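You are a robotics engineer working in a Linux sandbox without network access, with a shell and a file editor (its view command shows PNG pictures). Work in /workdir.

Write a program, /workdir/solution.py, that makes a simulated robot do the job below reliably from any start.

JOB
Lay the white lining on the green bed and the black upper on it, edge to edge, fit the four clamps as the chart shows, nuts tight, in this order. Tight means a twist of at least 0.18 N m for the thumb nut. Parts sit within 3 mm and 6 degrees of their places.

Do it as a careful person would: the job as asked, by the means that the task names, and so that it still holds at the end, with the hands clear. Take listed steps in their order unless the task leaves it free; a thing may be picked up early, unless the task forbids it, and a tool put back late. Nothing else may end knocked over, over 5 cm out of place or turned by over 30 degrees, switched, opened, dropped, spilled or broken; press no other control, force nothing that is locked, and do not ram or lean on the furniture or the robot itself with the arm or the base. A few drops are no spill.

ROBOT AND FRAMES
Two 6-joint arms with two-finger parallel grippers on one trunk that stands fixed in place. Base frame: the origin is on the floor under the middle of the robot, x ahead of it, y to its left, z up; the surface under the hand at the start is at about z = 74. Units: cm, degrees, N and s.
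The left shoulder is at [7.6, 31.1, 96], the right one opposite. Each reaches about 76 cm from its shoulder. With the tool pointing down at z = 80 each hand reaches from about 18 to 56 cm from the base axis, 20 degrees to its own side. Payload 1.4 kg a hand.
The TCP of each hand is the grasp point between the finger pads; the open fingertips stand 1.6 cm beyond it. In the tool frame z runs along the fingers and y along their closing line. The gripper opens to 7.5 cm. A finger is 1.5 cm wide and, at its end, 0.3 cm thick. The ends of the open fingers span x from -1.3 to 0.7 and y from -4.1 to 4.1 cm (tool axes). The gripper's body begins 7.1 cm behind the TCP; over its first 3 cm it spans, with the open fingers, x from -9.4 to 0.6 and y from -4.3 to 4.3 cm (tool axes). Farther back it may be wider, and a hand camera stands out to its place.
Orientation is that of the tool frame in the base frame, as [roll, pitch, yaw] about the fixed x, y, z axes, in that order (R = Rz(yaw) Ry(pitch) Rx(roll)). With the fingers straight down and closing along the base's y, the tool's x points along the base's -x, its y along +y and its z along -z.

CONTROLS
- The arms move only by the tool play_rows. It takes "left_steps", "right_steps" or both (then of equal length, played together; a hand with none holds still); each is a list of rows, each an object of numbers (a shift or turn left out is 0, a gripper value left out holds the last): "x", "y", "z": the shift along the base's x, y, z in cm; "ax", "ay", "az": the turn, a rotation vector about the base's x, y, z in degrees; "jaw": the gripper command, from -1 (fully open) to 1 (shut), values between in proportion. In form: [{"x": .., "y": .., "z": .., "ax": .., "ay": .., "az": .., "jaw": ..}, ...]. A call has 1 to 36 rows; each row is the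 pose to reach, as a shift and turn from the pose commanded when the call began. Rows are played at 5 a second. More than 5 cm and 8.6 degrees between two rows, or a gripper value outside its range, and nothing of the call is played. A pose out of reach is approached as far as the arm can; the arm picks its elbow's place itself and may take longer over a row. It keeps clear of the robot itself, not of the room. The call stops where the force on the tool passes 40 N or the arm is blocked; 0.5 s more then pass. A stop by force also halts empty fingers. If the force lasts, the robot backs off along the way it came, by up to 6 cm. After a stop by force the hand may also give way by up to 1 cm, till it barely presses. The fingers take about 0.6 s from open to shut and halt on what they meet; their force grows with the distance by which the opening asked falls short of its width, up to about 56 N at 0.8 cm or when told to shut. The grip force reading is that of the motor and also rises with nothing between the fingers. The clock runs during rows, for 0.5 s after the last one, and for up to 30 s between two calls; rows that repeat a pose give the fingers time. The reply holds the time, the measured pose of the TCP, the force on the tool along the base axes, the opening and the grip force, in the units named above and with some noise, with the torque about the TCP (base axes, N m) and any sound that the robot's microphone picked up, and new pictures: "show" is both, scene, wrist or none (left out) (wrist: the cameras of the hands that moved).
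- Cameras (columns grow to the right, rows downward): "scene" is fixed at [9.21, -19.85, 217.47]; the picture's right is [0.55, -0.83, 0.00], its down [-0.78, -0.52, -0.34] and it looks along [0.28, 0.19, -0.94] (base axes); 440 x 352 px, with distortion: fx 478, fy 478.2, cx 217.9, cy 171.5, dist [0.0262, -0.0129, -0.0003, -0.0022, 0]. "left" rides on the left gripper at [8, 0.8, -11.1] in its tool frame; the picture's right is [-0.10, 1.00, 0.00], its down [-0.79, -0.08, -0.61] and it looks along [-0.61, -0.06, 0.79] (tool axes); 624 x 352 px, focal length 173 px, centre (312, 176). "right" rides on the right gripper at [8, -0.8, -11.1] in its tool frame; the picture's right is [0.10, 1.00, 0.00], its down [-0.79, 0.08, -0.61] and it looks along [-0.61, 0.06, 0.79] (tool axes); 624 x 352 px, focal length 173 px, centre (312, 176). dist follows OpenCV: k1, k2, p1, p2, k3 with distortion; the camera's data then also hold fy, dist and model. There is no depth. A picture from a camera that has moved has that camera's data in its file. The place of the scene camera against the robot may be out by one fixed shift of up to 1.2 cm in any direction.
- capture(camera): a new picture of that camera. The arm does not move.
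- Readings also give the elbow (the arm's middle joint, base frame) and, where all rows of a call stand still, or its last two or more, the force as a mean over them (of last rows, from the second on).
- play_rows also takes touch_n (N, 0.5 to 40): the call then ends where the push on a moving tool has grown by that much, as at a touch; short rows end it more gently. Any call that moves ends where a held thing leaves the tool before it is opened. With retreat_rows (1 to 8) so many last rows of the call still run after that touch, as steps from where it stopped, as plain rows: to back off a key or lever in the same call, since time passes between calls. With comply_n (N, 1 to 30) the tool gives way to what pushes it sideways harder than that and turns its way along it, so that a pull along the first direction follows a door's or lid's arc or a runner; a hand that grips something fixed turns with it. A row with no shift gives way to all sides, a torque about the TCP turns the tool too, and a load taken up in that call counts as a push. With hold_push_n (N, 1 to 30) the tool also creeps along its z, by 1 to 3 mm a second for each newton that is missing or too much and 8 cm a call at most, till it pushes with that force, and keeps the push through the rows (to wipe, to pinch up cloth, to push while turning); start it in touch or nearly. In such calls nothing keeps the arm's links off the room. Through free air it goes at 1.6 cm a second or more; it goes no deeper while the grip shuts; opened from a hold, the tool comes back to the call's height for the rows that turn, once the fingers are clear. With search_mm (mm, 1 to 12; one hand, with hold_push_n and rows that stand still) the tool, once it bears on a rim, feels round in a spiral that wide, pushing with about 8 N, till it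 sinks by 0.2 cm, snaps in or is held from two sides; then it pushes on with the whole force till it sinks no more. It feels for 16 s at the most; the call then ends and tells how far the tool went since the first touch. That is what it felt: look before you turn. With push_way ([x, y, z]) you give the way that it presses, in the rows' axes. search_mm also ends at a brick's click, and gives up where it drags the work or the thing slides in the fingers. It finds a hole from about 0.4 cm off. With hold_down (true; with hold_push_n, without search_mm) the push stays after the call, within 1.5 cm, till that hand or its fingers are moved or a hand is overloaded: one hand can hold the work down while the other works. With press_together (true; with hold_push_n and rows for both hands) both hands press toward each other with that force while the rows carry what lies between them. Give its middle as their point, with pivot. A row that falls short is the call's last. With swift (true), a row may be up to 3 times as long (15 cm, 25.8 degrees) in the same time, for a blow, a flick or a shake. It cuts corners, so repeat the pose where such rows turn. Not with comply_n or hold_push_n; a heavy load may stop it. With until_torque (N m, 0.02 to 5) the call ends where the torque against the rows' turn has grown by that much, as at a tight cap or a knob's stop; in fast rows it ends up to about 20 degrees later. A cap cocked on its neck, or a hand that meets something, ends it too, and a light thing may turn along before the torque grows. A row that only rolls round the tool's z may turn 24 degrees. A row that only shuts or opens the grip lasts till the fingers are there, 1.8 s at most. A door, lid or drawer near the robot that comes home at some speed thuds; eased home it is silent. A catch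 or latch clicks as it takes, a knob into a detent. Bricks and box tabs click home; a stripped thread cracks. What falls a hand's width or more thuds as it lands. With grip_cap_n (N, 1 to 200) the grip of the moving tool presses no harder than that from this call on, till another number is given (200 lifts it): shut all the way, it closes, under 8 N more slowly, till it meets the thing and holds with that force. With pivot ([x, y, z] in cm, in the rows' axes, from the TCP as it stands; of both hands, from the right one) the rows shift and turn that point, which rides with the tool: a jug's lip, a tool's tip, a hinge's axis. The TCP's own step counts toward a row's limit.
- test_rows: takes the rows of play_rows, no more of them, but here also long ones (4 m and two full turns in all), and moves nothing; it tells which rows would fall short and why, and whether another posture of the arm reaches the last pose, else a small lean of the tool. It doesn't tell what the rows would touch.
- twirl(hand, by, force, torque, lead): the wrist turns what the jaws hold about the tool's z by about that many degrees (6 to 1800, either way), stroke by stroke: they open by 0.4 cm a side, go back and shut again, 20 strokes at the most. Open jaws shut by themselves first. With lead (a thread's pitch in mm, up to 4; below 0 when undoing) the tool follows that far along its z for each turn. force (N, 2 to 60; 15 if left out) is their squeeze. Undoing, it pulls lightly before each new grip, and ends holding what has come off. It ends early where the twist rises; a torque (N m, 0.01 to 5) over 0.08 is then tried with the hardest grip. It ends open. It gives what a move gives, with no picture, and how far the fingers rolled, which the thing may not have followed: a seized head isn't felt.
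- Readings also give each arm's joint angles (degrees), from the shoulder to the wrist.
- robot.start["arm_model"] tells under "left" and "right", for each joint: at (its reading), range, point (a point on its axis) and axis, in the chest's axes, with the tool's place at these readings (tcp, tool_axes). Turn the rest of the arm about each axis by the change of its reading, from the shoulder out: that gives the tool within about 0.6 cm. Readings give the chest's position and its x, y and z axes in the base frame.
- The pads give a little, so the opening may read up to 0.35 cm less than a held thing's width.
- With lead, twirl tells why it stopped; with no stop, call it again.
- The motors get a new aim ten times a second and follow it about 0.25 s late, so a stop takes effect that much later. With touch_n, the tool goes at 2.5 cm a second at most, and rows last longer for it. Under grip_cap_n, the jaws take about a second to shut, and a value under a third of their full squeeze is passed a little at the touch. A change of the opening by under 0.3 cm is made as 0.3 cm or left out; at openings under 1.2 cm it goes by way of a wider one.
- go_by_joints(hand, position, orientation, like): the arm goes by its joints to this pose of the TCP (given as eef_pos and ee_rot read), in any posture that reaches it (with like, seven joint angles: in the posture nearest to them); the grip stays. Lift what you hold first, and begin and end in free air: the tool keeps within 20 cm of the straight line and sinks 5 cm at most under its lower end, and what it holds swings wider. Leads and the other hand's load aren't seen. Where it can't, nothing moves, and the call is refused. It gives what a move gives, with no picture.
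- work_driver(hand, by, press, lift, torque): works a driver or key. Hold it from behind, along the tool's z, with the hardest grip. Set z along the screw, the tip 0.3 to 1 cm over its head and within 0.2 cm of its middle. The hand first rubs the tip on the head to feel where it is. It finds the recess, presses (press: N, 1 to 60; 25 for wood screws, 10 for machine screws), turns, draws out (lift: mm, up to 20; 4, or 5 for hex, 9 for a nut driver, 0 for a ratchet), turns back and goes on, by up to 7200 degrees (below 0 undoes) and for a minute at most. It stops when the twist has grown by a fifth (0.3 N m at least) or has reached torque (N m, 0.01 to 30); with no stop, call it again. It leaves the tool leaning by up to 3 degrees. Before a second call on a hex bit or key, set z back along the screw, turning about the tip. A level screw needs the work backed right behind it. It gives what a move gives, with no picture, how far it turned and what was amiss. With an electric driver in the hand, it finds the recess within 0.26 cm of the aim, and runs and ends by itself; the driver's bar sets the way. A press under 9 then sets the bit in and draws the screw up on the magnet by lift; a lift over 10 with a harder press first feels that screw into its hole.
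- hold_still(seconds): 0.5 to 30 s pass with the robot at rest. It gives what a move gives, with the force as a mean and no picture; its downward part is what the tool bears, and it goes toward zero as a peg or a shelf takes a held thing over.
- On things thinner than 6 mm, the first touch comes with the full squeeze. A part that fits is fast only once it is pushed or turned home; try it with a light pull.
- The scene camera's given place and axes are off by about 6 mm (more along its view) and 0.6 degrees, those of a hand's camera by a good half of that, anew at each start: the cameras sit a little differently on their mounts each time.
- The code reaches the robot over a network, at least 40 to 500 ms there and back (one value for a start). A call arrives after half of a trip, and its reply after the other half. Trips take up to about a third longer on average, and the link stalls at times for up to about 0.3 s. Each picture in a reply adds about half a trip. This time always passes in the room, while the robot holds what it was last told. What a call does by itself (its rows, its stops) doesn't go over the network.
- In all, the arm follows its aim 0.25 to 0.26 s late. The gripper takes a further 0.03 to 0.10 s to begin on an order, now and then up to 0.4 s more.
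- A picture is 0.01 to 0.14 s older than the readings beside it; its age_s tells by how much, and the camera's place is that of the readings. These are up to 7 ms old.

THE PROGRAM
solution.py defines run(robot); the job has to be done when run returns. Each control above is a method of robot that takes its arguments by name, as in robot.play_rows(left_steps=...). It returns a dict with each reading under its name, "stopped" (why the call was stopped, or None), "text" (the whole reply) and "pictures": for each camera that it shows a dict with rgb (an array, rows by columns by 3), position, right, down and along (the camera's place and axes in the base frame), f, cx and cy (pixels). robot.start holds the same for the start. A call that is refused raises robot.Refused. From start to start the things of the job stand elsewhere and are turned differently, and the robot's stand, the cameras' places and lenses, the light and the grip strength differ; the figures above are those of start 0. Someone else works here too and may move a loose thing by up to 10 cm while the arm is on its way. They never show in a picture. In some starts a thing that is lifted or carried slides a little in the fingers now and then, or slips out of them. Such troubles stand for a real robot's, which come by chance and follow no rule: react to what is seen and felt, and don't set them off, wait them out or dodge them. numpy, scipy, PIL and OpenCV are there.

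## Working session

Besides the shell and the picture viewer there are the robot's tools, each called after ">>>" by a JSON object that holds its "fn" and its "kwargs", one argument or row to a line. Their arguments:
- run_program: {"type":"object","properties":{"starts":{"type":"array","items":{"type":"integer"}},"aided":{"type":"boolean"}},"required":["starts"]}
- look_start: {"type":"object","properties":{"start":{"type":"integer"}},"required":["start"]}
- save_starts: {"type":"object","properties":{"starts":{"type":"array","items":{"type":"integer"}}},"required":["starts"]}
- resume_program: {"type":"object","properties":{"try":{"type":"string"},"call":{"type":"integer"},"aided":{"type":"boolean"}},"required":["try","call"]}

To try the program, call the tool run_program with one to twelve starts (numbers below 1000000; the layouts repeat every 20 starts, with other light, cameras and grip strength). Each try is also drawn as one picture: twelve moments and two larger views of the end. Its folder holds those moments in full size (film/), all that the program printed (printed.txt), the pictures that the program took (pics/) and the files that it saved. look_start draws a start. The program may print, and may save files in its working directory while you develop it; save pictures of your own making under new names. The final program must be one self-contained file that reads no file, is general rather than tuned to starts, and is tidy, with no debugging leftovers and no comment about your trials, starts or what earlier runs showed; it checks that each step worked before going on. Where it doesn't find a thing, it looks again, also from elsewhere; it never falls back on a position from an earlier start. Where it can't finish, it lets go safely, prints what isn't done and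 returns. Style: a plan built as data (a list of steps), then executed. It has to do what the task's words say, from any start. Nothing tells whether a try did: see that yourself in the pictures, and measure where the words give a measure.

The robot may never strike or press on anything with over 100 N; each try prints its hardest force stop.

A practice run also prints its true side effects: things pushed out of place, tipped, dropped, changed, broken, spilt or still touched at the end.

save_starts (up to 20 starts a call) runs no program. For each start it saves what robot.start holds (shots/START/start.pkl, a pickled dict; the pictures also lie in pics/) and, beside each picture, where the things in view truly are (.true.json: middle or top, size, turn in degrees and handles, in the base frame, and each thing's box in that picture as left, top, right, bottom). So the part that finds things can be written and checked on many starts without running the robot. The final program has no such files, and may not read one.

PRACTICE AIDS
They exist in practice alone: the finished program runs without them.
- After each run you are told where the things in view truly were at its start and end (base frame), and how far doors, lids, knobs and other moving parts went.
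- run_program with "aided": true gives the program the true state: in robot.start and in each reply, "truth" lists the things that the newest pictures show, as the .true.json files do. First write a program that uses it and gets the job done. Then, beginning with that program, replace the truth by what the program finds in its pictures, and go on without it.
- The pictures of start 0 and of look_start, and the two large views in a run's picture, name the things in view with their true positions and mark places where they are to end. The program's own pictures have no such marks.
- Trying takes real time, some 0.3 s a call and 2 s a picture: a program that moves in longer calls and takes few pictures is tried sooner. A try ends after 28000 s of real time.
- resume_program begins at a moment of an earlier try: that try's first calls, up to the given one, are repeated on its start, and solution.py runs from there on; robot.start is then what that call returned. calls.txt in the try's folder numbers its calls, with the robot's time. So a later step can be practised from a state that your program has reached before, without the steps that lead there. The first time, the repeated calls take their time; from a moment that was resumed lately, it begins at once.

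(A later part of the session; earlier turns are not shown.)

```bash
cd /workdir && cat dev/cl.sh dev/pl.sh dev/xc.py dev/x20.py dev/harness.py; for s in 2 3; do echo == $s; T=1 dev/cl.sh runs/058_start$s; done
```

```text
#!/bin/bash
# compact cloth log of a run; T=1 shows truth lines
awk -v T=${T:-0} '/look/{t=$1" "$2; next} /seen/{printf "%s %s\n",t,$0; keep=0; next} /DONE/{keep=1;print;next} /SNAP/{next} /TRUE/{sub(/\[7[0-9.]+ .*top/," top");if(T||keep)print; next} /capture/{next} /push [lr]/{if($0~/gap.: 0/){match($0,/gap [0-9.]+ [0-9.]+/);g=substr($0,RSTART,RLENGTH);match($0,/push_n.: [0-9]+/);print $1,"PINCH",$5,g,substr($0,RSTART+9,RLENGTH-9)};next} {print}' $1/out.txt | cut -c1-${W:-170} | sed 's/  */ /g'
#!/bin/bash
# compact parts log
R=${1:-$(ls -d /workdir/runs/*| tail -1)}; echo $R
grep -v "capture\| look \|TRUE\|SNAP\|  seen \|push [lr]" $R/out.txt | sed 's/  */ /g; s/ w[0-9]* / /; s/ F \[[^]]*\]//; s/\[ 0\. -0\. /[/; s/\[-0\. 0\. /[/; s/known.*//' | cut -c1-${W:-150}
def rel(frame,goal):
    if frame is None: return 'NONE'
    e=place_of(inverse(goal)@frame);return '(%.2f %.2f %.1f) miss %.2f'%(e[0],e[1],e[2]/DEG,cloth_miss(frame,goal))
def peek(b,a,tag):
    b.rig.stay(a,show='wrist');say(a,tag);cloth_truth()
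def spread(b,a,shift,g0,g1,n,**o):
    aims=[shifted(a.aim,np.array(shift)*(k+1)/n) for k in range(n)]
    rows=[row_to(x,a.aim,g0+(g1-g0)*(k+1)/n) for k,x in enumerate(aims)]
    a.aim=aims[-1];b.rig.read(b.rig.robot.play_rows(**{a.side+'_steps':rows+rows[-1:]},**o))
import os
def variant(first):
    return max(int(d[:3]) for d in os.listdir('/workdir/runs') if d[:3].isdigit() and os.path.exists('/workdir/runs/'+d+'/film.png'))+1-first
_fc=fit_cloth
def fit_cloth(view,cloth,frame,on_bed,*a,**kw):
    f=_fc(view,cloth,frame,on_bed,*a,**kw)
    if on_bed: out('      seen',cloth.name,rel(f,G['bench'].pallet));cloth_truth()
    return f
_stay=Rig.stay
def stay(self,arm,**o):
    r=_stay(self,arm,**o)
    if 'hold_push_n' in o: say(arm,'push',o,'aim below %.2f'%(arm.read_pose[2,3]-arm.aim[2,3]))
    return r
Rig.stay=stay
def experiment(b,st):
    for number,(name,action,*arguments) in enumerate(PLAN):
        if number<=st.get('step',-1): continue
        if name==os.environ.get('X',STOP): break
        action(b,*arguments);out('DONE',stamp(),name)
        if 'lay' in name: cloth_truth()
        if number>2: snap(step=number)
STOP=''


# ================================================================ development harness
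import pickle, time, traceback, io
np.set_printoptions(precision=2,suppress=True,linewidth=220)
def out(*a):
    with open('out.txt','a') as f: f.write(' '.join(map(str,a))+'\n')
class Logged:
    def __init__(s,robot,base=0):
        s._r=robot;s.n=base;s.start=robot.start;s.Refused=robot.Refused;s.t0=time.time();s.last=robot.start;s.truth=robot.start.get('truth',[]);s.calls=[]
    def __getattr__(s,name):
        f=getattr(s._r,name)
        def g(**kw):
            r=f(**kw);s.n+=1
            if 'time_s' in r: s.last=r
            if r.get('truth') and r.get('pictures'): s.truth=r['truth']
            extra=[l[:260] for l in r['text'].split('\n') if l and not l.startswith(('left_','right_','time_s','chest','left joints','right joints','pictures','left picture','right picture'))]
            if extra or r.get('stopped'): out('   !',s.n,name,r.get('stopped'),extra)
            if 'time_s' in r: open('calls2.txt','a').write('%d %.1f %s L %.2f %.0f R %.2f %.0f\n'%(s.n,r['time_s'],name,r['left_finger_gap'],r['left_grip_force'],r['right_finger_gap'],r['right_grip_force']))
            return r
        return g
class Pk(pickle.Pickler):
    def persistent_id(s,o):
        if isinstance(o,Logged): return 'ROBOT'
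        if isinstance(o,(type,Kind,Cloth)) or callable(o):
            for k,v in globals().items():
                if v is o: return k
class Upk(pickle.Unpickler):
    def persistent_load(s,k): return G['robot'] if k=='ROBOT' else globals()[k]
G={'views':[]}
def stamp(): r=G['robot'];return '%d t%.0f w%.0f'%(r.n,r.last['time_s'],time.time()-r.t0)
def snap(**kw):
    b=G['bench'];reply=b.rig.reply;b.rig.reply=None
    with open('snap%d.pkl'%G['robot'].n,'wb') as f: Pk(f).dump(dict(bench=b,P=G['P'],**kw))
    b.rig.reply=reply;out('SNAP',stamp(),{k:v for k,v in kw.items() if k=='step'})
def say(arm,tag='',*more):
    T=arm.tool;Q=inverse(G['bench'].pallet)@T if G['bench'].pallet is not None else T
    out(stamp(),tag,arm.side[0],Q[:3,3],'yaw %.1f tilt'%(yaw_of(Q)/DEG),Q[:2,2]/DEG,'F',arm.force,'M',arm.moment,'gap',arm.gap,arm.grip,*more)
def truths(name): return [t for t in G['robot'].truth if name in t['name']]
def to_world(frame): return G['bench'].pallet@inverse(flat_pose(G['P'],0))@frame
def true_frame(t): return to_world(flat_pose([*t['centre'][:2],t['yaw']*DEG+np.pi],t['centre'][2]-t['size'][2]/2)@pose([0.1*('clamp' in t['name']),0,0]))
def true_part(kind,near):
    ts=truths('finger clamp' if kind is CLAMP else 'thumb nut')
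    if ts: return min(ts,key=lambda t:np.linalg.norm(true_frame(t)[:3,3]-near))
OWN=np.array([(9.3,-10.9),(9.3,10.9),(-8.8,4.8),(-8.8,-4.8)])
def cloth_truth():
    for t in truths('junior'):
        c=np.array(t['own_corners'])
        if abs(t['centre'][1]-G['P'][1])<15: out('      TRUE',t['name'][7:],(c[:,:2]-G['P'][:2]-OWN).round(1).tolist(),c[:,2],'top',t['top_z'],'open',t['lies_open'],'c',(np.array(t['centre'][:2])-G['P'][:2]-[1,0]).round(1))
def true_place(name):
    c=np.array(truths(name)[0]['own_corners'])[:,:2];m=OWN.mean(0);s=(OWN-m).T@(c-c.mean(0))
    yaw=np.arctan2(s[0,1]-s[1,0],s[0,0]+s[1,1]);return to_world(flat_pose(np.r_[c.mean(0)-turn([0,0,yaw])[:2,:2]@m,yaw],0))
def brief(step): return '%s %s'%(step[:3].round(2),(step[3:]/DEG).round(1))
_look=Bench.look
def look(self,arm,view=None,*a,**kw):
    view=view or self.rig.view(arm);C0=view.camera;cov=view.covariance;n=len(arm.sightings)
    v=_look(self,arm,view,*a,**kw)
    say(arm,'look','| cam moved',brief(difference(v.camera,C0)),'used' if len(arm.sightings)>n else 'UNUSED')
    G["robot"].truth=G["robot"].truth
    G['views'].append(dict(n=G['robot'].n,side=arm.side,pic=dict(rgb=v.rgb.astype(np.uint8),f=v.focal,cx=v.centre[0],cy=v.centre[1]),prior=C0,cov=cov,cam=v.camera,mount=v.mount,gap=arm.gap,truth=G['robot'].truth,P=G['P'],pallet=self.pallet,joints=arm.joints,play=arm.play,errors=arm.errors))
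    return v
Bench.look=look
def setup(robot):
    if robot.start['time_s']>1:
        tr_,call=open('/workdir/dev/resume.txt').read().split()[:2]
        G['robot']=Logged(robot,int(call))
        st=Upk(open('/workdir/runs/%s/snap%s.pkl'%(tr_,call),'rb')).load()
        G['bench'],G['P']=st['bench'],st['P'];G['bench'].rig.reply=robot.start
        return st
    G['robot']=Logged(robot);G['bench']=Bench(Rig(G['robot']));G['P']=np.zeros(3)
    for t in robot.start.get('truth',[]):
        if 'lining' in t['name']: G['P']=np.array([t['centre'][0]+2.5,t['centre'][1]-31.48,0])
        if 'upper' in t['name']: G['P']=np.array([t['centre'][0]+2.5,t['centre'][1]+31.52,0])
    return {}
def run(robot):
    st=setup(robot)
    try: experiment(G['bench'],st)
    except Exception: out(traceback.format_exc()[-1500:])
    out('END',stamp())
    pickle.dump(G['views'],open('views.pkl','wb'))
== 2
DONE 1 t2 w4 find the pallet
DONE 2 t5 w9 find the chart
DONE 9 t28 w36 calibrate the left arm
DONE 16 t53 w62 calibrate the right arm
22 PINCH l gap 0.28 22.7 6
28 t85 seen lining (0.84 -0.32 -3.2) miss 1.67
 TRUE lining [[-0.4, -0.9], [1.2, -0.6], [2.6, -0.7], [3.3, 1.8]] top 79.8 open 0.98 c [ 1.1 -0.2]
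32 t95 seen lining (-0.34 0.24 -2.9) miss 0.93
 TRUE lining [[-1.1, -0.4], [0.1, -0.1], [1.7, -0.5], [2.5, 2.1]] top 79.8 open 0.98 c [0.2 0.2]
36 t105 seen lining (-0.34 0.31 -1.1) miss 0.64
 TRUE lining [[-0.8, -0.0], [-0.2, 0.2], [1.5, -0.6], [2.5, 2.1]] top 79.7 open 0.98 c [0.1 0.4]
38 t108 w196 LET GO
40 t118 seen lining (0.31 0.31 -2.1) miss 0.80
 TRUE lining [[-0.1, -0.1], [0.3, 0.2], [0.5, -0.0], [0.4, 0.6]] top 76.0 open 1.0 c [0.3 0.2]
56 t137 w244 SMOOTHED
57 t139 seen lining (0.22 -0.07 -0.8) miss 0.42
 TRUE lining [[0.1, -0.1], [0.3, -0.2], [0.3, -0.1], [0.2, 0.1]] top 75.6 open 1.0 c [ 0.2 -0.1]
61 t143 seen lining (0.26 -0.14 -0.3) miss 0.37
 TRUE lining [[0.1, -0.1], [0.3, -0.2], [0.3, -0.1], [0.2, 0.1]] top 75.6 open 1.0 c [ 0.2 -0.1]
65 t146 seen lining (0.09 0.13 -0.9) miss 0.31
 TRUE lining [[-0.1, 0.1], [0.1, -0.1], [0.1, -0.0], [-0.0, 0.3]] top 75.7 open 1.0 c [0. 0.1]
73 t152 seen lining (0.05 0.13 -0.8) miss 0.28
 TRUE lining [[-0.1, 0.1], [0.1, -0.1], [0.1, -0.0], [-0.0, 0.2]] top 75.7 open 1.0 c [0. 0.1]
78 t155 seen lining (0.04 0.12 -0.8) miss 0.26
 TRUE lining [[-0.1, -0.0], [0.1, -0.1], [0.1, -0.0], [-0.0, 0.2]] top 75.7 open 1.0 c [0. 0.1]
80 t156 seen lining (0.01 0.05 -1.0) miss 0.22
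 TRUE lining [[-0.2, -0.0], [-0.0, -0.1], [0.1, -0.0], [-0.0, 0.2]] top 75.7 open 1.0 c [-0.1 -0. ]
85 t162 w306 SLID cloth
86 t163 seen lining (-0.07 -0.03 -0.7) miss 0.23
 TRUE lining [[-0.2, -0.1], [-0.0, -0.2], [-0.0, -0.1], [-0.1, 0.1]] top 75.7 open 1.0 c [-0.1 -0.1]
DONE 86 t163 w307 lay the lining
 TRUE lining [[-0.2, -0.1], [-0.0, -0.2], [-0.0, -0.1], [-0.1, 0.1]] top 75.7 open 1.0 c [-0.1 -0.1]
92 PINCH r gap 0.0 41.2 6
101 PINCH r gap 0.0 3.9 7
110 PINCH r gap 0.36 22.6 8
116 t246 seen upper (0.91 1.07 9.8) miss 3.86
 TRUE lining [[-0.2, -0.1], [-0.0, -0.2], [-0.0, -0.1], [-0.1, 0.1]] top 75.7 open 1.0 c [-0.1 -0.1]
 TRUE upper [[2.7, 2.5], [-1.5, 2.5], [4.5, -1.2], [3.4, 1.3]] top 80.5 open 0.99 c [1.4 1. ]
120 t255 seen upper (-0.18 -0.66 3.5) miss 1.31
 TRUE lining [[-0.2, -0.1], [-0.0, -0.2], [-0.0, -0.1], [-0.1, 0.1]] top 75.7 open 1.0 c [-0.1 -0.1]
 TRUE upper [[0.4, -0.5], [-1.2, -0.0], [3.9, -2.0], [1.9, 0.5]] top 80.5 open 0.95 c [ 0.4 -0.8]
124 t265 seen upper (-0.19 -0.31 0.9) miss 0.52
 TRUE lining [[-0.2, -0.1], [-0.0, -0.2], [-0.0, -0.1], [-0.1, 0.1]] top 75.7 open 1.0 c [-0.1 -0.1]
 TRUE upper [[-0.1, -0.6], [-0.8, -0.0], [4.1, -1.5], [1.7, 1.1]] top 80.5 open 0.96 c [ 0.3 -0.6]
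128 t275 seen upper (-0.20 -0.06 -0.2) miss 0.26
 TRUE lining [[-0.2, -0.1], [-0.0, -0.2], [-0.0, -0.1], [-0.1, 0.1]] top 75.7 open 1.0 c [-0.1 -0.1]
 TRUE upper [[-0.3, -0.5], [-0.6, -0.0], [4.1, -1.2], [1.6, 1.4]] top 80.5 open 0.96 c [ 0.3 -0.4]
130 t278 w576 LET GO
131 t281 seen upper (-0.12 -0.35 0.5) miss 0.45
 TRUE lining [[-0.2, -0.0], [-0.0, -0.2], [-0.0, -0.1], [-0.1, 0.1]] top 75.6 open 1.0 c [-0.1 -0.1]
 TRUE upper [[-0.1, -0.5], [-0.5, -0.1], [-0.1, -0.8], [-0.0, -0.2]] top 76.3 open 1.0 c [-0.2 -0.4]
135 t286 seen upper (0.24 -0.41 0.2) miss 0.51
 TRUE lining [[-0.2, -0.1], [-0.0, -0.2], [-0.0, -0.1], [-0.1, 0.1]] top 75.6 open 1.0 c [-0.1 -0.1]
 TRUE upper [[-0.2, -0.5], [-0.5, -0.1], [-0.1, -0.8], [-0.0, -0.1]] top 76.3 open 1.0 c [-0.2 -0.4]
143 t292 seen upper (-0.08 -0.09 0.3) miss 0.18
 TRUE lining [[-0.3, 0.2], [-0.2, -0.0], [-0.1, 0.1], [-0.2, 0.3]] top 75.6 open 1.0 c [-0.3 0.2]
 TRUE upper [[-0.3, -0.2], [-0.6, 0.1], [-0.3, -0.5], [-0.2, 0.1]] top 76.3 open 1.0 c [-0.4 -0.1]
145 t295 w613 SLID cloth
146 t296 seen upper (-0.27 -0.10 0.3) miss 0.34
 TRUE lining [[-0.3, 0.2], [-0.2, -0.0], [-0.1, 0.1], [-0.2, 0.3]] top 75.6 open 1.0 c [-0.3 0.1]
 TRUE upper [[-0.3, -0.2], [-0.6, 0.1], [-0.3, -0.5], [-0.2, 0.1]] top 76.3 open 1.0 c [-0.4 -0.1]
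152 t302 seen upper (-0.13 -0.10 0.5) miss 0.24
 TRUE lining [[-0.3, 0.2], [-0.2, -0.0], [-0.1, 0.1], [-0.2, 0.3]] top 75.6 open 1.0 c [-0.3 0.1]
 TRUE upper [[-0.3, -0.2], [-0.6, 0.1], [-0.3, -0.5], [-0.2, 0.1]] top 76.3 open 1.0 c [-0.4 -0.1]
160 t308 seen upper (-0.01 -0.10 0.5) miss 0.19
 TRUE lining [[-0.3, 0.2], [-0.2, -0.0], [-0.1, 0.1], [-0.2, 0.3]] top 75.6 open 1.0 c [-0.2 0.2]
 TRUE upper [[-0.3, -0.2], [-0.6, 0.1], [-0.3, -0.5], [-0.2, 0.1]] top 76.3 open 1.0 c [-0.3 -0.1]
162 t311 w652 SLID cloth
163 t312 seen upper (-0.27 -0.13 0.7) miss 0.40
 TRUE lining [[-0.3, 0.2], [-0.2, -0.0], [-0.1, 0.1], [-0.2, 0.3]] top 75.6 open 1.0 c [-0.3 0.2]
 TRUE upper [[-0.3, -0.2], [-0.6, 0.1], [-0.3, -0.5], [-0.2, -0.0]] top 76.3 open 1.0 c [-0.4 -0.1]
169 t318 seen upper (-0.07 -0.09 0.6) miss 0.21
 TRUE lining [[-0.3, 0.2], [-0.2, -0.0], [-0.1, 0.1], [-0.2, 0.3]] top 75.6 open 1.0 c [-0.3 0.2]
 TRUE upper [[-0.3, -0.2], [-0.6, 0.1], [-0.3, -0.5], [-0.2, 0.1]] top 76.3 open 1.0 c [-0.4 -0.1]
171 t321 w674 SLID cloth
172 t323 seen upper (-0.26 -0.07 0.5) miss 0.35
 TRUE lining [[-0.3, 0.2], [-0.2, -0.0], [-0.1, 0.1], [-0.2, 0.3]] top 75.6 open 1.0 c [-0.3 0.2]
 TRUE upper [[-0.3, -0.2], [-0.6, 0.1], [-0.3, -0.5], [-0.2, 0.1]] top 76.3 open 1.0 c [-0.4 -0.1]
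PRINT The upper may be more than 3 mm from its place.
DONE 172 t323 w677 lay the upper
 TRUE lining [[-0.3, 0.2], [-0.2, -0.0], [-0.1, 0.1], [-0.2, 0.3]] top 75.6 open 1.0 c [-0.3 0.2]
 TRUE upper [[-0.3, -0.2], [-0.6, 0.1], [-0.3, -0.5], [-0.2, 0.1]] top 76.3 open 1.0 c [-0.4 -0.1]
DONE 173 t326 w682 find the clamps and nuts
173 t326 w685 PLAN clamp 2 known [c 17 10 S) n 12 -42 S) n 13 -19 S) n 17 -11 S) n 27 -36 ?) c 11 29 S) c 16 22 S) c 32 34 ?)]
 MOVE l y-0p22 [11.46 29.3 ] -> seat cost 4.7
 found est-true [0.23 0.13 0.01] yaw 0.4 true at [11.3 29.25 74. ] tilt 0
180 t339 w701 HELD [ 0.21 0.04 -0. ] [0. 0. 1.] gap 2.1 z 73.99
 held est-true [ 0.28 0.13 -0.01] yaw 1.1 true at [11.3 29.25 74. ] tilt 0
181 t341 w703 TAKE True 2.1
183 t346 w710 HELD [ 0.21 -0.02 -0. ] [-0. 0. 0.4] gap 2.1 z 77.36
 held est-true [ 0.12 -0.1 0.06] yaw 0.6 true at [ 2.62 11.78 77.3 ] tilt 1
183 t346 w710 offer goal [0.06 0.02] [-0.34 0.39 2.59] yaw 0.3 F [-1.11 1.57 1.82] Mz -0.03 gap 2.1 53.0
184 t348 w713 tap [0. 0.] landed [-0.12 0.17] z 0.14
185 t350 w716 tap [ 0. -0.04] landed [0.05 0.01] z -0.39
186 t352 w719 lower True [0.27 0.22 0.64] yaw 0.2 F [-10.1 3.7 2.9] Mz 0.09 gap 2.1 52.7
187 t354 w722 lower True [0.13 0.09 0.06] yaw 0.2 F [-1.9 0.9 6.6] Mz 0.0 gap 2.1 53.0
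190 t358 w729 FITTED clamp 2
 seat est-true [ 0.08 -0.08 -0.03] yaw 1.0 true at [ 3.02 11.38 74.8 ] tilt 0
 TRUE lining [[-0.3, 0.2], [-0.2, -0.0], [-0.1, 0.1], [-0.2, 0.3]] top 75.6 open 1.0 c [-0.3 0.2]
 TRUE upper [[-0.3, -0.2], [-0.6, 0.1], [-0.3, -0.5], [-0.2, 0.1]] top 76.3 open 1.0 c [-0.4 -0.1]
DONE 190 t358 w729 fit the heel left clamp
190 t358 w731 PLAN clamp 3 known [c 17 10 S) n 17 -12 S) n 13 -19 S) n 12 -42 S) n 27 -36 ?) c 16 22 S) c 32 34 ?)]
 MOVE l y180p30 [15.9 22.3] -> [-6. 21.5] cost 11.4
 found est-true [ 0.21 0.02 -0.02] yaw 0.7 true at [15.6 22.36 74. ] tilt 0
196 t373 w746 TAKE True 2.1
201 t382 w758 PLAN clamp 3 known [c -6 22 S) c 17 10 S) n 17 -12 S) n 13 -19 S) n 12 -42 S) n 27 -36 ?) c 32 34 ?)]
 MOVE r y180p0 [-6.08 21.66] -> seat cost 1.6
 found est-true [0.17 0.12 0.02] yaw -0.1 true at [-6.27 21.75 74. ] tilt 0
208 t398 w776 HELD [ 0.25 -0.01 -0. ] [-0. -0. 0.9] gap 2.13 z 73.95
 held est-true [ 0.16 0.1 -0.05] yaw 0.8 true at [-6.27 21.85 74. ] tilt 0
209 t399 w778 TAKE True 2.13
211 t404 w791 HELD [ 0.21 -0.02 -0. ] [-0. -0. 0.8] gap 2.13 z 77.58
 held est-true [ 0.09 -0.04 -0.12] yaw 0.8 true at [ 2.82 -11.52 77.7 ] tilt 1
211 t404 w791 offer goal [0.02 0.01] [-0.21 -0.22 2.82] yaw -0.0 F [ 1.15 -0.04 2.62] Mz 0.0 gap 2.13 53.2
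212 t406 w796 tap [0. 0.] landed [-0.25 -0.11] z 0.01
213 t409 w802 tap [0. 0.] landed [-0.05 -0.16] z -0.53
< truncated lines 236-241 >
....6, 0.1], [-0.3, -0.5], [-0.2, 0.1]] top 76.3 open 1.0 c [-0.4 -0.1]
DONE 218 t416 w827 fit the heel right clamp
218 t416 w830 PLAN clamp 0 known [c 32 34 S) c 17 10 S) n 17 -12 S) n 13 -19 S) n 12 -42 S) n 27 -36 ?)]
 MOVE r y-0p37s-15 [17.06 9.9 ] -> [ -6. -21.5] cost 11.7
 found est-true [0.01 0.09 0.01] yaw -0.8 true at [17.02 9.98 74. ] tilt 0
225 t436 w864 TAKE True 2.13
230 t446 w890 PLAN clamp 0 known [c -6 -21 S) n 13 -19 S) n 17 -12 S) c 32 34 S) n 12 -42 S) n 27 -36 ?)]
 MOVE r y180p0 [ -5.9 -21.13] -> seat cost 0.7
 found est-true [-0.01 0.09 -0.01] yaw 0.3 true at [ -5.97 -21.42 74. ] tilt 0
235 t460 w914 HELD [-0.1 -0.04 -0. ] [-0. -0. 0.5] gap 2.13 z 73.99
 held est-true [ 0.01 -0.01 -0.01] yaw 1.0 true at [ -5.97 -21.42 74. ] tilt 0
236 t462 w917 TAKE True 2.13
239 t475 w948 HELD [-0.12 -0.02 -0. ] [-0. -0. 0.1] gap 2.13 z 77.54
 held est-true [-0.04 0.13 -0.06] yaw 0.3 true at [-8.74 7.7 77.6 ] tilt 0
239 t475 w948 offer goal [0. 0.03] [-0.02 -0.21 2.78] yaw -0.1 F [0.21 0.26 1.95] Mz -0.05 gap 2.13 53.3
240 t477 w952 tap [0. 0.] landed [ 0. -0.18] z -0.52
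241 t479 w956 lower True [-0.05 0.01 0.95] yaw 0.1 F [-1.8 -0.3 2.3] Mz -0.04 gap 2.13 53.1
242 t481 w962 lower True [-0.02 -0.06 -0.01] yaw 0.1 F [-1.5 0.3 7.1] Mz -0.01 gap 2.13 53.1
245 t485 w972 FITTED clamp 0
 seat est-true [-0.01 0.1 -0.03] yaw -0.2 true at [-8.74 7.9 74.8 ] tilt 0
 TRUE lining [[-0.3, 0.2], [-0.2, -0.0], [-0.1, 0.1], [-0.2, 0.3]] top 75.6 open 1.0 c [-0.3 0.2]
 TRUE upper [[-0.3, -0.2], [-0.6, 0.1], [-0.3, -0.5], [-0.2, 0.1]] top 76.3 open 1.0 c [-0.4 -0.1]
DONE 245 t485 w972 fit the toe left clamp
245 t485 w975 PLAN clamp 1 known [n 27 -36 S) n 12 -42 S) n 13 -19 S) n 17 -12 S) c 32 34 S)]
 MOVE l y107p55 [32.26 34.17] -> [-6. 21.5] cost 21.0
247 t498 w996 NOT AS PLANNED
247 t498 w996 TAKE False 7.5
247 t498 w998 PLAN clamp 1 known [n 27 -36 S) n 12 -42 S) n 13 -19 S) n 17 -12 S)]
248 t504 w1010 PLAN clamp 1 known [n 12 -42 S) n 17 -11 S) n 13 -19 S) n 27 -36 S) n 5 -72 ?)]
250 t512 w1028 PLAN clamp 1 known [n 12 -42 S) n 13 -19 S) n 26 -36 S) n 17 -12 S) c 33 34 ?) n 5 -72 ?)]
252 t519 w1043 PLAN clamp 1 known [n 13 -19 S) n 17 -12 S) n 12 -42 S) n 27 -36 S) c 32 34 ?) n 5 -72 ?)]
 MOVE l y107p55 [32.24 34.1 ] -> [-6. 21.5] cost 24.0
255 t531 w1063 NOT AS PLANNED
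255 t531 w1063 TAKE False 7.5
255 t531 w1065 PLAN clamp 1 known [n 13 -19 S) n 17 -12 S) n 12 -42 S) n 27 -36 S) n 5 -72 ?)]
257 t540 w1084 PLAN clamp 1 known [n 13 -19 S) n 17 -12 S) n 27 -36 S) n 13 -53 ?) c 33 34 ?) n 12 -42 S) n 5 -72 ?)]
259 t547 w1101 PLAN clamp 1 known [n 12 -42 S) n 17 -12 S) n 13 -19 S) n 27 -36 S) c 32 34 ?) n 13 -53 ?) n 5 -72 ?)]
261 t554 w1116 PLAN clamp 1 known [n 12 -42 S) n 26 -36 S) n 13 -19 S) n 17 -12 S) c 32 34 ?) n 13 -53 ?) n 5 -72 ?)]
Traceback (most recent call last):
 File "solution.py", line 2192, in run
 try: experiment(G['bench'],st)
 ~~~~~~~~~~^^^^^^^^^^^^^^^
 File "solution.py", line 2264, in experiment
 action(b,*arguments);out('DONE',stamp(),name)
 ~~~~~~^^^^^^^^^^^^^^
 File "solution.py", line 2090, in fit_on_stud
 fitter(bench, index).run()
 ~~~~~~~~~~~~~~~~~~~~~~~~^^
 File "solution.py", line 2231, in g
 r=f(self,*a,**kw);after(self,r,*a,**kw);return r
 File "solution.py", line 1936, in run
 raise Trouble("no %s is in sight and in reach" % self.kind.name)
<run_path>.Trouble: no clamp is in sight and in reach

END 261 t554 w1116
== 3
DONE 1 t2 w5 find the pallet
DONE 2 t6 w9 find the chart
DONE 9 t31 w36 calibrate the left arm
DONE 16 t59 w65 calibrate the right arm
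22 PINCH l gap 0.27 20.8 6
28 t92 seen lining (1.81 -0.68 -4.0) miss 2.88
 TRUE lining [[-0.2, -0.6], [0.7, -2.5], [3.3, -0.2], [3.1, 2.0]] top 79.9 open 1.0 c [ 1.6 -0.2]
32 t103 seen lining (-1.01 0.71 1.8) miss 1.68
 TRUE lining [[-1.0, 0.8], [-1.8, 1.1], [0.6, -0.6], [1.6, 2.1]] top 80.0 open 0.97 c [-0.6 0.9]
35 t112 seen lining (-0.28 -0.21 1.9) miss 0.67
 TRUE lining [[-0.6, -0.2], [-0.8, 0.1], [1.4, -1.2], [2.2, 1.6]] top 80.0 open 0.99 c [0.1 0.1]
37 t115 w199 LET GO
38 t120 seen lining (-0.24 0.10 -0.2) miss 0.30
 TRUE lining [[-0.5, -0.1], [-0.6, 0.1], [-0.1, -0.2], [-0.1, 0.5]] top 76.0 open 1.0 c [-0.2 0.1]
52 t142 w245 SMOOTHED
53 t144 seen lining (-0.34 -0.64 1.7) miss 1.02
 TRUE lining [[-0.2, -0.4], [-0.8, -0.5], [-0.3, -0.9], [-0.1, -0.6]] top 75.7 open 1.0 c [-0.3 -0.5]
57 t148 seen lining (-0.30 -0.66 1.8) miss 1.05
 TRUE lining [[-0.2, -0.4], [-0.8, -0.5], [-0.3, -0.9], [-0.1, -0.6]] top 75.7 open 1.0 c [-0.3 -0.5]
63 t155 seen lining (-0.10 -0.05 -0.4) miss 0.21
 TRUE lining [[-0.3, -0.2], [-0.3, -0.2], [-0.0, -0.2], [-0.0, 0.3]] top 75.7 open 1.0 c [-0.1 -0. ]
68 t159 seen lining (-0.08 -0.07 -0.1) miss 0.14
 TRUE lining [[-0.3, -0.1], [-0.3, -0.2], [-0.0, -0.2], [-0.0, 0.2]] top 75.7 open 1.0 c [-0.1 -0. ]
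70 t163 w297 SLID cloth
71 t165 seen lining (-0.12 -0.09 0.1) miss 0.17
 TRUE lining [[-0.3, -0.1], [-0.3, -0.2], [-0.0, -0.2], [-0.0, 0.2]] top 75.7 open 1.0 c [-0.1 -0. ]
75 t170 seen lining (-0.09 -0.06 -0.2) miss 0.16
 TRUE lining [[-0.3, -0.1], [-0.3, -0.2], [-0.0, -0.2], [-0.0, 0.2]] top 75.7 open 1.0 c [-0.1 -0. ]
77 t174 w315 SLID cloth
78 t175 seen lining (-0.13 -0.09 -0.0) miss 0.17
 TRUE lining [[-0.3, -0.1], [-0.3, -0.2], [-0.0, -0.2], [-0.0, 0.2]] top 75.7 open 1.0 c [-0.1 -0. ]
82 t180 seen lining (-0.08 -0.09 0.3) miss 0.17
 TRUE lining [[-0.3, -0.1], [-0.3, -0.2], [-0.0, -0.2], [-0.0, 0.2]] top 75.7 open 1.0 c [-0.1 -0. ]
84 t182 seen lining (-0.09 -0.07 0.1) miss 0.12
 TRUE lining [[-0.3, -0.1], [-0.3, -0.2], [-0.0, -0.2], [-0.0, 0.2]] top 75.7 open 1.0 c [-0.1 -0. ]
86 t185 w336 SLID cloth
87 t187 seen lining (-0.13 -0.09 0.0) miss 0.16
 TRUE lining [[-0.3, -0.1], [-0.3, -0.2], [-0.0, -0.2], [-0.0, 0.2]] top 75.7 open 1.0 c [-0.1 -0. ]
DONE 87 t187 w338 lay the lining
 TRUE lining [[-0.3, -0.1], [-0.3, -0.2], [-0.0, -0.2], [-0.0, 0.2]] top 75.7 open 1.0 c [-0.1 -0. ]
93 PINCH r gap 0.09 2.0 6
102 PINCH r gap 0.0 39.3 7
111 PINCH r gap 0.37 19.1 8
117 t272 seen upper (0.76 0.97 7.8) miss 3.18
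 TRUE lining [[-0.3, -0.1], [-0.3, -0.2], [-0.0, -0.2], [-0.0, 0.2]] top 75.8 open 1.0 c [-0.2 -0. ]
 TRUE upper [[2.3, 2.0], [-1.2, 2.2], [4.4, -1.1], [3.2, 1.4]] top 80.5 open 0.98 c [1.3 0.8]
121 t282 seen upper (0.01 -0.56 3.2) miss 1.10
 TRUE lining [[-0.3, -0.1], [-0.3, -0.2], [-0.0, -0.2], [-0.0, 0.2]] top 75.7 open 1.0 c [-0.2 -0. ]
 TRUE upper [[0.6, -0.4], [-1.0, -0.0], [3.8, -2.0], [2.0, 0.5]] top 80.5 open 0.96 c [ 0.5 -0.8]
125 t293 seen upper (-0.26 -0.28 0.1) miss 0.40
 TRUE lining [[-0.3, -0.1], [-0.3, -0.2], [-0.0, -0.2], [-0.0, 0.2]] top 75.7 open 1.0 c [-0.2 -0. ]
 TRUE upper [[-0.3, -0.7], [-0.7, -0.2], [3.8, -1.4], [1.6, 1.1]] top 80.5 open 0.97 c [ 0.2 -0.6]
127 t296 w584 LET GO
128 t301 seen upper (-0.07 -0.60 0.0) miss 0.61
 TRUE lining [[-0.3, -0.1], [-0.2, -0.2], [-0.0, -0.2], [-0.0, 0.2]] top 75.7 open 1.0 c [-0.1 -0. ]
 TRUE upper [[-0.0, -0.7], [-0.6, -0.3], [-0.2, -1.2], [-0.0, -0.5]] top 76.3 open 1.0 c [-0.2 -0.7]
132 t306 seen upper (0.34 -0.67 0.6) miss 0.86
 TRUE lining [[-0.3, -0.1], [-0.2, -0.2], [-0.0, -0.2], [-0.0, 0.2]] top 75.7 open 1.0 c [-0.1 -0. ]
 TRUE upper [[-0.0, -0.7], [-0.6, -0.3], [-0.2, -1.2], [-0.0, -0.5]] top 76.3 open 1.0 c [-0.2 -0.7]
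138 t312 seen upper (0.08 -0.44 0.4) miss 0.52
 TRUE lining [[-0.4, 0.1], [-0.2, -0.1], [-0.1, -0.0], [-0.2, 0.4]] top 75.7 open 1.0 c [-0.3 0.2]
 TRUE upper [[-0.2, -0.5], [-0.6, -0.2], [-0.3, -0.9], [-0.1, -0.3]] top 76.3 open 1.0 c [-0.3 -0.5]
141 t314 seen upper (0.09 -0.36 0.6) miss 0.49
 TRUE lining [[-0.5, 0.2], [-0.3, -0.1], [-0.2, 0.1], [-0.2, 0.5]] top 75.7 open 1.0 c [-0.3 0.2]
 TRUE upper [[-0.2, -0.4], [-0.7, -0.1], [-0.4, -0.9], [-0.2, -0.3]] top 76.3 open 1.0 c [-0.3 -0.4]
149 t322 seen upper (-0.05 -0.04 1.1) miss 0.30
 TRUE lining [[-0.6, 0.6], [-0.6, 0.4], [-0.4, 0.4], [-0.4, 0.8]] top 75.7 open 1.0 c [-0.5 0.6]
 TRUE upper [[-0.4, -0.0], [-1.0, 0.3], [-0.6, -0.6], [-0.3, -0.0]] top 76.3 open 1.0 c [-0.5 -0.1]
155 t328 seen upper (-0.07 -0.19 -0.3) miss 0.26
 TRUE lining [[-0.8, 0.2], [-0.4, 0.2], [-0.3, 0.4], [-0.5, 0.8]] top 75.7 open 1.0 c [-0.5 0.4]
 TRUE upper [[-0.6, -0.3], [-0.7, -0.0], [-0.5, -0.5], [-0.4, 0.1]] top 76.3 open 1.0 c [-0.5 -0.2]
158 t333 w685 SLID cloth
159 t334 seen upper (-0.34 -0.13 -1.1) miss 0.63
 TRUE lining [[-0.8, 0.2], [-0.4, 0.2], [-0.2, 0.5], [-0.5, 0.8]] top 75.7 open 1.0 c [-0.5 0.4]
 TRUE upper [[-0.6, -0.3], [-0.7, -0.0], [-0.5, -0.5], [-0.4, 0.1]] top 76.3 open 1.0 c [-0.5 -0.2]
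165 t341 seen upper (-0.19 -0.16 -0.2) miss 0.30
 TRUE lining [[-0.8, 0.2], [-0.4, 0.2], [-0.2, 0.5], [-0.5, 0.8]] top 75.7 open 1.0 c [-0.5 0.4]
 TRUE upper [[-0.6, -0.3], [-0.7, -0.0], [-0.5, -0.5], [-0.4, 0.1]] top 76.3 open 1.0 c [-0.5 -0.2]
173 t348 seen upper (-0.06 -0.17 -0.2) miss 0.23
 TRUE lining [[-0.8, 0.2], [-0.4, 0.2], [-0.2, 0.5], [-0.5, 0.8]] top 75.7 open 1.0 c [-0.5 0.4]
 TRUE upper [[-0.6, -0.3], [-0.7, -0.0], [-0.5, -0.5], [-0.4, 0.1]] top 76.3 open 1.0 c [-0.5 -0.2]
181 t356 seen upper (-0.07 -0.18 -0.2) miss 0.25
 TRUE lining [[-0.8, 0.2], [-0.4, 0.2], [-0.2, 0.5], [-0.5, 0.8]] top 75.7 open 1.0 c [-0.5 0.4]
 TRUE upper [[-0.6, -0.3], [-0.7, -0.0], [-0.5, -0.5], [-0.4, 0.1]] top 76.3 open 1.0 c [-0.5 -0.2]
185 t360 seen upper (-0.01 -0.17 -0.3) miss 0.23
 TRUE lining [[-0.8, 0.2], [-0.4, 0.2], [-0.2, 0.4], [-0.5, 0.8]] top 75.7 open 1.0 c [-0.5 0.4]
 TRUE upper [[-0.6, -0.3], [-0.7, -0.0], [-0.5, -0.5], [-0.4, 0.1]] top 76.3 open 1.0 c [-0.5 -0.2]
187 t363 w754 SLID cloth
188 t365 seen upper (-0.35 -0.12 -1.0) miss 0.62
 TRUE lining [[-0.8, 0.2], [-0.4, 0.2], [-0.2, 0.4], [-0.5, 0.8]] top 75.7 open 1.0 c [-0.5 0.4]
 TRUE upper [[-0.6, -0.3], [-0.7, -0.0], [-0.5, -0.5], [-0.4, 0.1]] top 76.3 open 1.0 c [-0.5 -0.2]
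194 t372 seen upper (-0.11 -0.16 -0.2) miss 0.25
 TRUE lining [[-0.8, 0.2], [-0.4, 0.2], [-0.2, 0.5], [-0.5, 0.8]] top 75.7 open 1.0 c [-0.5 0.4]
 TRUE upper [[-0.6, -0.3], [-0.7, -0.0], [-0.5, -0.5], [-0.4, 0.1]] top 76.3 open 1.0 c [-0.5 -0.2]
196 t374 seen upper (-0.08 -0.15 -0.2) miss 0.22
 TRUE lining [[-0.8, 0.2], [-0.4, 0.2], [-0.2, 0.5], [-0.5, 0.8]] top 75.7 open 1.0 c [-0.5 0.4]
 TRUE upper [[-0.6, -0.3], [-0.7, -0.0], [-0.5, -0.5], [-0.4, 0.1]] top 76.3 open 1.0 c [-0.5 -0.2]
204 t381 seen upper (-0.08 -0.17 -0.2) miss 0.24
 TRUE lining [[-0.8, 0.2], [-0.4, 0.2], [-0.2, 0.5], [-0.5, 0.8]] top 75.7 open 1.0 c [-0.5 0.4]
 TRUE upper [[-0.6, -0.3], [-0.7, -0.0], [-0.5, -0.5], [-0.4, 0.1]] top 76.3 open 1.0 c [-0.5 -0.2]
212 t389 seen upper (-0.02 -0.18 -0.3) miss 0.25
 TRUE lining [[-0.8, 0.2], [-0.4, 0.2], [-0.2, 0.5], [-0.5, 0.8]] top 75.7 open 1.0 c [-0.5 0.4]
 TRUE upper [[-0.6, -0.3], [-0.7, -0.0], [-0.5, -0.5], [-0.4, 0.1]] top 76.3 open 1.0 c [-0.5 -0.2]
214 t392 w854 SLID cloth
215 t394 seen upper (-0.37 -0.11 -0.9) miss 0.61
 TRUE lining [[-0.8, 0.2], [-0.4, 0.2], [-0.2, 0.5], [-0.5, 0.8]] top 75.7 open 1.0 c [-0.5 0.4]
 TRUE upper [[-0.6, -0.3], [-0.7, -0.0], [-0.5, -0.5], [-0.4, 0.1]] top 76.3 open 1.0 c [-0.5 -0.2]
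PRINT The upper may be more than 3 mm from its place.
DONE 215 t394 w858 lay the upper
 TRUE lining [[-0.8, 0.2], [-0.4, 0.2], [-0.2, 0.5], [-0.5, 0.8]] top 75.7 open 1.0 c [-0.5 0.4]
 TRUE upper [[-0.6, -0.3], [-0.7, -0.0], [-0.5, -0.5], [-0.4, 0.1]] top 76.3 open 1.0 c [-0.5 -0.2]
DONE 216 t398 w864 find the clamps and nuts
216 t398 w867 PLAN clamp 2 known [c 15 9 S) n 12 -36 ?) n 15 -18 S) c 10 33 S) c 34 35 ?) c 20 35 S)]
 MOVE l y-0p8 [10.21 32.68] -> seat cost 4.5
 found est-true [ 0.11 0.21 -0.01] yaw 0.2 true at [10.12 32.68 74. ] tilt 0
222 t413 w894 HELD [ 0.01 0.02 -0. ] [-0. 0. 0.5] gap 2.11 z 74.00
 held est-true [0.2 0.17 0. ] yaw 0.4 true at [10.12 32.68 74. ] tilt 0
223 t415 w898 TAKE True 2.11
225 t420 w909 HELD [ 0.02 -0.02 -0. ] [-0. 0. -0.2] gap 2.11 z 77.42
 held est-true [0.17 0.11 0.02] yaw 0.4 true at [ 2.82 11.28 77.4 ] tilt 1
225 t420 w909 offer goal [0.09 0.04] [-0.09 0.1 2.64] yaw 0.1 F [-1.7 0.97 1.78] Mz -0.01 gap 2.11 50.3
226 t422 w915 tap [0. 0.] landed [0. 0.05] z -0.42
227 t424 w920 lower True [0.09 0.07 0.82] yaw 0.0 F [-1.6 0.7 2. ] Mz -0.01 gap 2.11 50.0
228 t426 w927 lower True [ 0.13 0.23 -0.06] yaw 0.1 F [ 2.4 -1.1 5.4] Mz 0.01 gap 2.11 50.1
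231 t431 w939 FITTED clamp 2
 seat est-true [ 0.08 -0.08 -0.03] yaw 1.0 true at [ 3.02 11.38 74.8 ] tilt 0
 TRUE lining [[-0.8, 0.2], [-0.4, 0.2], [-0.2, 0.4], [-0.5, 0.8]] top 75.7 open 1.0 c [-0.5 0.4]
 TRUE upper [[-0.6, -0.3], [-0.7, -0.0], [-0.5, -0.5], [-0.4, 0.1]] top 76.3 open 1.0 c [-0.5 -0.2]
DONE 231 t431 w939 fit the heel left clamp
231 t431 w942 PLAN clamp 3 known [c 34 35 S) c 20 35 S) c 15 9 S) n 12 -36 ?) n 15 -18 S)]
 MOVE l y-90p37 [20.3 35.46] -> [ -6. -21.5] cost 16.6
 found est-true [ 0.24 0.09 -0.01] yaw 0.5 true at [20.1 35.28 74. ] tilt 0
 ! 237 play_rows stopped in row 5 (left hand): the held thing left the tool; the commanded pose is now the measured one ['stopped in row 5 (left hand): the held thing l
237 t447 w968 TAKE True 0.0
PRINT A clamp has slipped out of the fingers.
239 t453 w982 PLAN clamp 3 known [c 15 9 S) n 17 -31 ?) n 12 -36 ?) c 24 35 ?) n -4 -46 S) n 15 -18 S) c 34 35 S)]
 MOVE r y180p44 [15.29 8.57] -> [ -6. -21.5] cost 16.5
241 t463 w997 NOT AS PLANNED
241 t463 w997 TAKE False 4.4
241 t463 w1000 PLAN clamp 3 known [c 17 3 S) n 17 -31 ?) n 12 -36 ?) c 24 35 ?) n -4 -46 S) n 15 -18 S) c 34 35 S)]
 MOVE r y180p37s-15 [16.81 2.94] -> [ -6. -21.5] cost 15.3
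 found est-true [0.03 0.13 0.01] yaw -0.5 true at [17.07 1.68 74. ] tilt 0
PRINT Trying another way, as the right arm can't reach [60. 2. 78.].
ile "solution.py", line 1008, in route
 raise Trouble("the %s arm can't reach %s" % (arm.side, tool[:3, 3].round()))
<run_path>.Trouble: the right arm can't reach [60. 2. 78.]

During handling of the above exception, another exception occurred:

Traceback (most recent call last):
 File "solution.py", line 2192, in run
 try: experiment(G['bench'],st)
 ~~~~~~~~~~^^^^^^^^^^^^^^^
 File "solution.py", line 2264, in experiment
 action(b,*arguments);out('DONE',stamp(),name)
 ~~~~~~^^^^^^^^^^^^^^
 File "solution.py", line 2090, in fit_on_stud
 fitter(bench, index).run()
 ~~~~~~~~~~~~~~~~~~~~~~~~^^
 File "solution.py", line 2231, in g
 r=f(self,*a,**kw);after(self,r,*a,**kw);return r
 File "solution.py", line 1948, in run
 self.set_down(move.frame)
 ~~~~~~~~~~~~~^^^^^^^^^^^^
 File "solution.py", line 1872, in set_down
 self.bench.travel(self.arm, shifted(tool, HOVER * UP))
 ~~~~~~~~~~~~~~~~~^^^^^^^^^^^^^^^^^^^^^^^^^^^^^^^^^^^^^
 File "solution.py", line 1231, in travel
 self.travel_both(goals, **options)
 ~~~~~~~~~~~~~~~~^^^^^^^^^^^^^^^^^^
 File "solution.py", line 1235, in travel_both
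 if self.rig.go_both({arm: self.way(arm, goal, attempt) for arm, goal in goals.items()},
 ~~~~~~~~^^^^^^^^^^^^^^^^^^^^
 File "solution.py", line 1221, in way
 raise Trouble("the %s arm finds no free way to %s" % (arm.side, goal[:3, 3].round()))
<run_path>.Trouble: the right arm finds no free way to [59. 3. 79.]

END 246 t474 w1017
```

```bash
cd /workdir && cat > dev/cl2.sh <<'EOF'
#!/bin/bash
# very compact cloth log: truth lines only when they change
T=1 W=200 dev/cl.sh $1 | sed '/DONE.*lay the upper/q' | awk '/TRUE/{k=$2; if(last[k]==$0)next; last[k]=$0} {print}' | sed 's/TRUE //; s/open 1.0 //; s/[][]//g; s/, / /g; s/ t[0-9]* / /; s/ w[0-9]* / /; s/0\././g' | grep -v "calibrate\|find the"
EOF
chmod +x dev/cl2.sh; for s in 4 9; do echo == $s; dev/cl2.sh runs/058_start$s | awk '/DONE.*lay the lining/{p=1} p||NR<12' | head -60; done; echo == 13; dev/cl2.sh runs/058_start13 | awk '/DONE.*lay the lining/{p=1} p' | head -40
```

```text
== 4
22 PINCH l gap .27 2.5 6
28 seen lining (.99 -.67 -5.8) miss 2.64
 lining -.8 -1.6 1.9 -1.5 3.0 -.7 3.6 1.7 top 79.8 open .95 c  1.3 -.6
32 seen lining (-.43 .29 -2.5) miss .93
 lining -1.2 -.3 -.0 .1 1.5 -.4 2.7 2.2 top 79.8 open .98 c .1 .3
36 seen lining (.01 .06 -1.3) miss .30
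 lining -.6 -.2 .1 -.0 1.8 -.7 3.1 1.9 top 79.8 open .96 c .4 .2
38 LET GO
40 seen lining (.44 .24 -2.1) miss .84
 lining -.1 -.2 .4 .2 .6 -.1 .5 .7 top 75.9 c .4 .1
55 SMOOTHED
DONE 93 lay the lining
99 PINCH r gap .38 2.5 6
104 seen upper (-.41 -.25 -11.0) miss 3.23
 lining -.3 -.1 -.1 -.0 -.1 -.2 -.2 .2 top 75.5 c -.2 -. 
 upper -2.3 -1.6 1.1 -2.8 4.4 -1.0 2.1 2.5 top 79.9 open .93 c  .2 -1. 
108 seen upper (-.46 .74 -3.2) miss 1.43
 lining -.3 -.1 -.1 -.0 -.1 -.2 -.1 .2 top 75.6 c -.2 -. 
 upper -.8 .3 -.1 -.4 4.0 -.8 2.7 2.7 top 8.0 open .91 c .3 .1
112 seen upper (.21 .39 -5.7) miss 1.46
 lining -.3 -.1 -.1 -.0 -.0 -.2 -.1 .2 top 75.6 c -.2 -. 
 upper -.1 -.0 -.4 -.6 4.1 -1.7 3.1 1.8 top 8.0 open .91 c  .6 -.5
115 seen upper (-.68 .39 2.6) miss 1.43
 lining -.3 -.1 -.2 -.0 -.1 -.2 -.2 .2 top 75.6 c -.2 -. 
 upper -.0 .8 -1.0 -.3 3.5 -1.7 2.9 1.6 top 8.0 open .91 c  .2 -.3
118 seen upper (-.19 -.01 1.8) miss .60
 lining -.3 -.1 -.2 -.0 -.1 -.2 -.1 .2 top 75.6 c -.2 -. 
 upper .4 .3 -.4 -.8 4.1 -2.1 3.1 1.3 top 8.0 open .91 c  .7 -.7
122 seen upper (-.38 .12 .7) miss .57
 lining -.3 -.1 -.2 -.0 -.1 -.3 -.2 .2 top 75.6 c -.2 -. 
 upper -.1 .2 -.4 -.9 3.9 -1.9 2.9 1.5 top 8.0 open .9 c  .5 -.6
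125 seen upper NONE
 lining -.3 -.1 -.2 -.0 -.1 -.2 -.1 .2 top 75.7 c -.2 -. 
 upper .2 .2 -.1 -1.1 4.2 -2.0 3.1 1.4 top 8.1 open .91 c  .7 -.8
129 seen upper NONE
 lining -.3 -.1 -.2 -.0 -.1 -.3 -.2 .2 top 75.6 c -.2 -. 
 upper .1 .2 -.0 -1.2 4.1 -1.9 3.0 1.5 top 8.0 open .9 c  .7 -.8
131 LET GO
132 seen upper (.74 -.83 .4) miss 1.17
 lining -.3 -.1 -.1 -.0 -.1 -.2 -.1 .2 top 75.6 c -.2 -. 
 upper .9 -.4 .7 -1.1 1.0 -1.6 .9 -.6 top 76.6 c  .8 -.9
137 seen upper (1.13 -.98 .8) miss 1.63
 upper .9 -.3 .7 -1.1 1.0 -1.6 .9 -.6 top 76.6 c  .8 -.9
144 seen upper (.56 -.37 .2) miss .70
 lining -.8 .4 -.6 .5 -.5 .3 -.6 .8 top 75.6 c -.6 .5
 upper .5 .2 .2 -.6 .5 -1.1 .5 -.1 top 76.6 c  .3 -.4
147 seen upper (.55 -.36 .4) miss .71
152 seen upper (.61 -.40 .4) miss .79
159 seen upper (.39 -.44 1.0) miss .76
 lining -.9 .5 -.9 .5 -.8 .2 -.8 .7 top 75.6 c -.9 .5
 upper .3 .2 -.1 -.5 .3 -1.1 .3 -.2 top 76.6 c  .1 -.4
161 SLID cloth
162 seen upper (.07 -.28 .3) miss .34
166 seen upper (.49 -.39 1.0) miss .79
168 SLID cloth
169 seen upper (.07 -.29 .2) miss .33
174 seen upper (.51 -.40 .8) miss .78
176 SLID cloth
177 seen upper (.06 -.28 .0) miss .29
PRINT The upper may be more than 3 mm from its place.
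== 9
22 PINCH l gap .27 23.6 6
27 seen lining (.89 -.74 -5.7) miss 2.59
 lining -.8 -1.7 1.8 -1.5 2.9 -.7 3.5 1.7 top 79.7 open .97 c  1.2 -.6
31 seen lining (-.34 .34 -1.9) miss .81
 lining -1.0 -.1 -.0 .2 1.6 -.2 2.8 2.3 top 8.0 open .98 c .2 .5
35 seen lining (.03 .24 -.4) miss .31
 lining -.5 -.0 .1 .4 1.8 -.4 3.1 2.1 top 79.9 open .97 c .5 .4
37 LET GO
38 seen lining (.51 .35 -2.1) miss .97
 lining -.0 -.1 .6 .3 .7 .2 .6 .9 top 76.1 c .5 .3
54 SMOOTHED
DONE 100 lay the lining
106 PINCH r gap .38 22.3 6
112 seen upper (.89 -.40 1.1) miss 1.15
 upper 1.3 -.2 .6 -.1 3.6 -1.5 2.9 .7 top 8.1 open .99 c  1.4 -.4
116 seen upper (-.13 .37 -.5) miss .48
 upper -.2 .1 -.2 .2 2.6 -.7 1.7 1.6 top 8.0 c .3 .2
120 seen upper (-.15 -.10 -.5) miss .30
 lining -.3 -.0 -.0 -.0 -.0 -.0 -.1 .4 top 75.7 c -.1 .1
 upper -.3 -.2 -.2 -.1 2.5 -1.0 1.6 1.3 top 79.9 c  .3 -.1
122 LET GO
123 seen upper (-.09 -.11 -.2) miss .20
 lining -.2 -.0 -.0 -.0 -.0 -.0 -.1 .4 top 75.7 c -.1 .1
 upper -.2 -.2 -.1 -.1 -.1 -.2 -.0 .1 top 76.1 c -.1 -.1
DONE 123 lay the upper
== 13
DONE 126 lay the lining
132 PINCH r gap .0 18.9 6
141 PINCH r gap .37 23.6 7
147 seen upper NONE
 upper 2.9 3.4 -3.6 4.5 4.9 -.6 3.4 1.4 top 81.1 open .96 c 1.2 1.9
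151 seen upper NONE
 upper 2.7 3.4 -3.7 4.5 4.8 -.7 3.3 1.4 top 81.2 open .95 c 1.1 1.9
155 seen upper NONE
 lining -.1 .1 -.2 .2 -.0 -.1 -.0 .3 top 75.7 c -.1 .1
 upper 2.7 3.7 -3.7 4.7 4.7 -.4 3.2 1.6 top 8.9 open .95 c 1. 2.2
158 seen upper NONE
 upper 2.7 3.8 -3.9 4.7 4.6 -.5 3.2 1.5 top 81.1 open .96 c .9 2.1
162 seen upper NONE
 upper 2.8 3.9 -4.0 4.6 4.6 -.6 3.2 1.4 top 81.2 open .96 c .9 2.1
166 seen upper NONE
 upper 2.8 3.9 -4.1 4.7 4.5 -.6 3.2 1.4 top 81.2 open .96 c .9 2.1
170 seen upper NONE
 upper 2.8 3.9 -4.0 4.8 4.6 -.5 3.2 1.6 top 81.2 open .95 c 1. 2.2
173 seen upper NONE
 upper 2.5 3.9 -4.1 4.7 4.3 -.5 3.0 1.6 top 81.1 open .95 c .7 2.2
175 LET GO
176 seen upper (1.82 2.16 9.9) miss 5.30
 lining -.1 .1 -.2 .2 -.1 -.1 -.0 .3 top 75.6 c -.1 .1
 upper 3.9 3.8 -.8 3.7 1.7 -.2 3.1 .6 top 77.5 c 2. 2.1
181 seen upper (2.17 2.01 11.7) miss 5.87
 upper 3.9 3.8 -.8 3.5 1.7 -.3 3.2 .6 top 77.8 c 2. 2.1
189 seen upper (1.55 .99 7.4) miss 3.67
 lining -1.9 -1.3 -.2 -1.4 -.6 -.2 -1.3 .2 top 75.6 c -1. -.8
 upper 2.4 2.0 -.5 2.3 1.1 -.5 1.9 .3 top 76.3 c 1.2 1.1
197 seen upper (1.51 .97 7.4) miss 3.63
 lining -1.9 -1.3 -.3 -1.4 -.6 -.2 -1.3 .2 top 75.6 c -1. -.8
205 seen upper (1.09 .55 8.6) miss 3.33
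 lining -1.9 -1.4 -.8 -1.8 -1.1 -.9 -1.5 -.5 top 75.6 c -1.4 -1.2
 upper 2.1 1.9 -1.1 1.9 .6 -1.1 1.6 -.3 top 76.3 c .7 .7
207 seen upper (1.13 .65 7.8) miss 3.23
 lining -1.9 -1.4 -.7 -1.7 -1.0 -.6 -1.5 -.3 top 75.6 c -1.3 -1.1
 upper 2.1 1.8 -.9 1.9 .7 -.8 1.6 -.1 top 76.3 c .8 .8
213 SLID cloth
214 seen upper (1.01 .73 7.8) miss 3.19
 lining -2.0 -1.4 -.5 -1.6 -.8 -.4 -1.5 -.0 top 75.6 c -1.3 -.9
```

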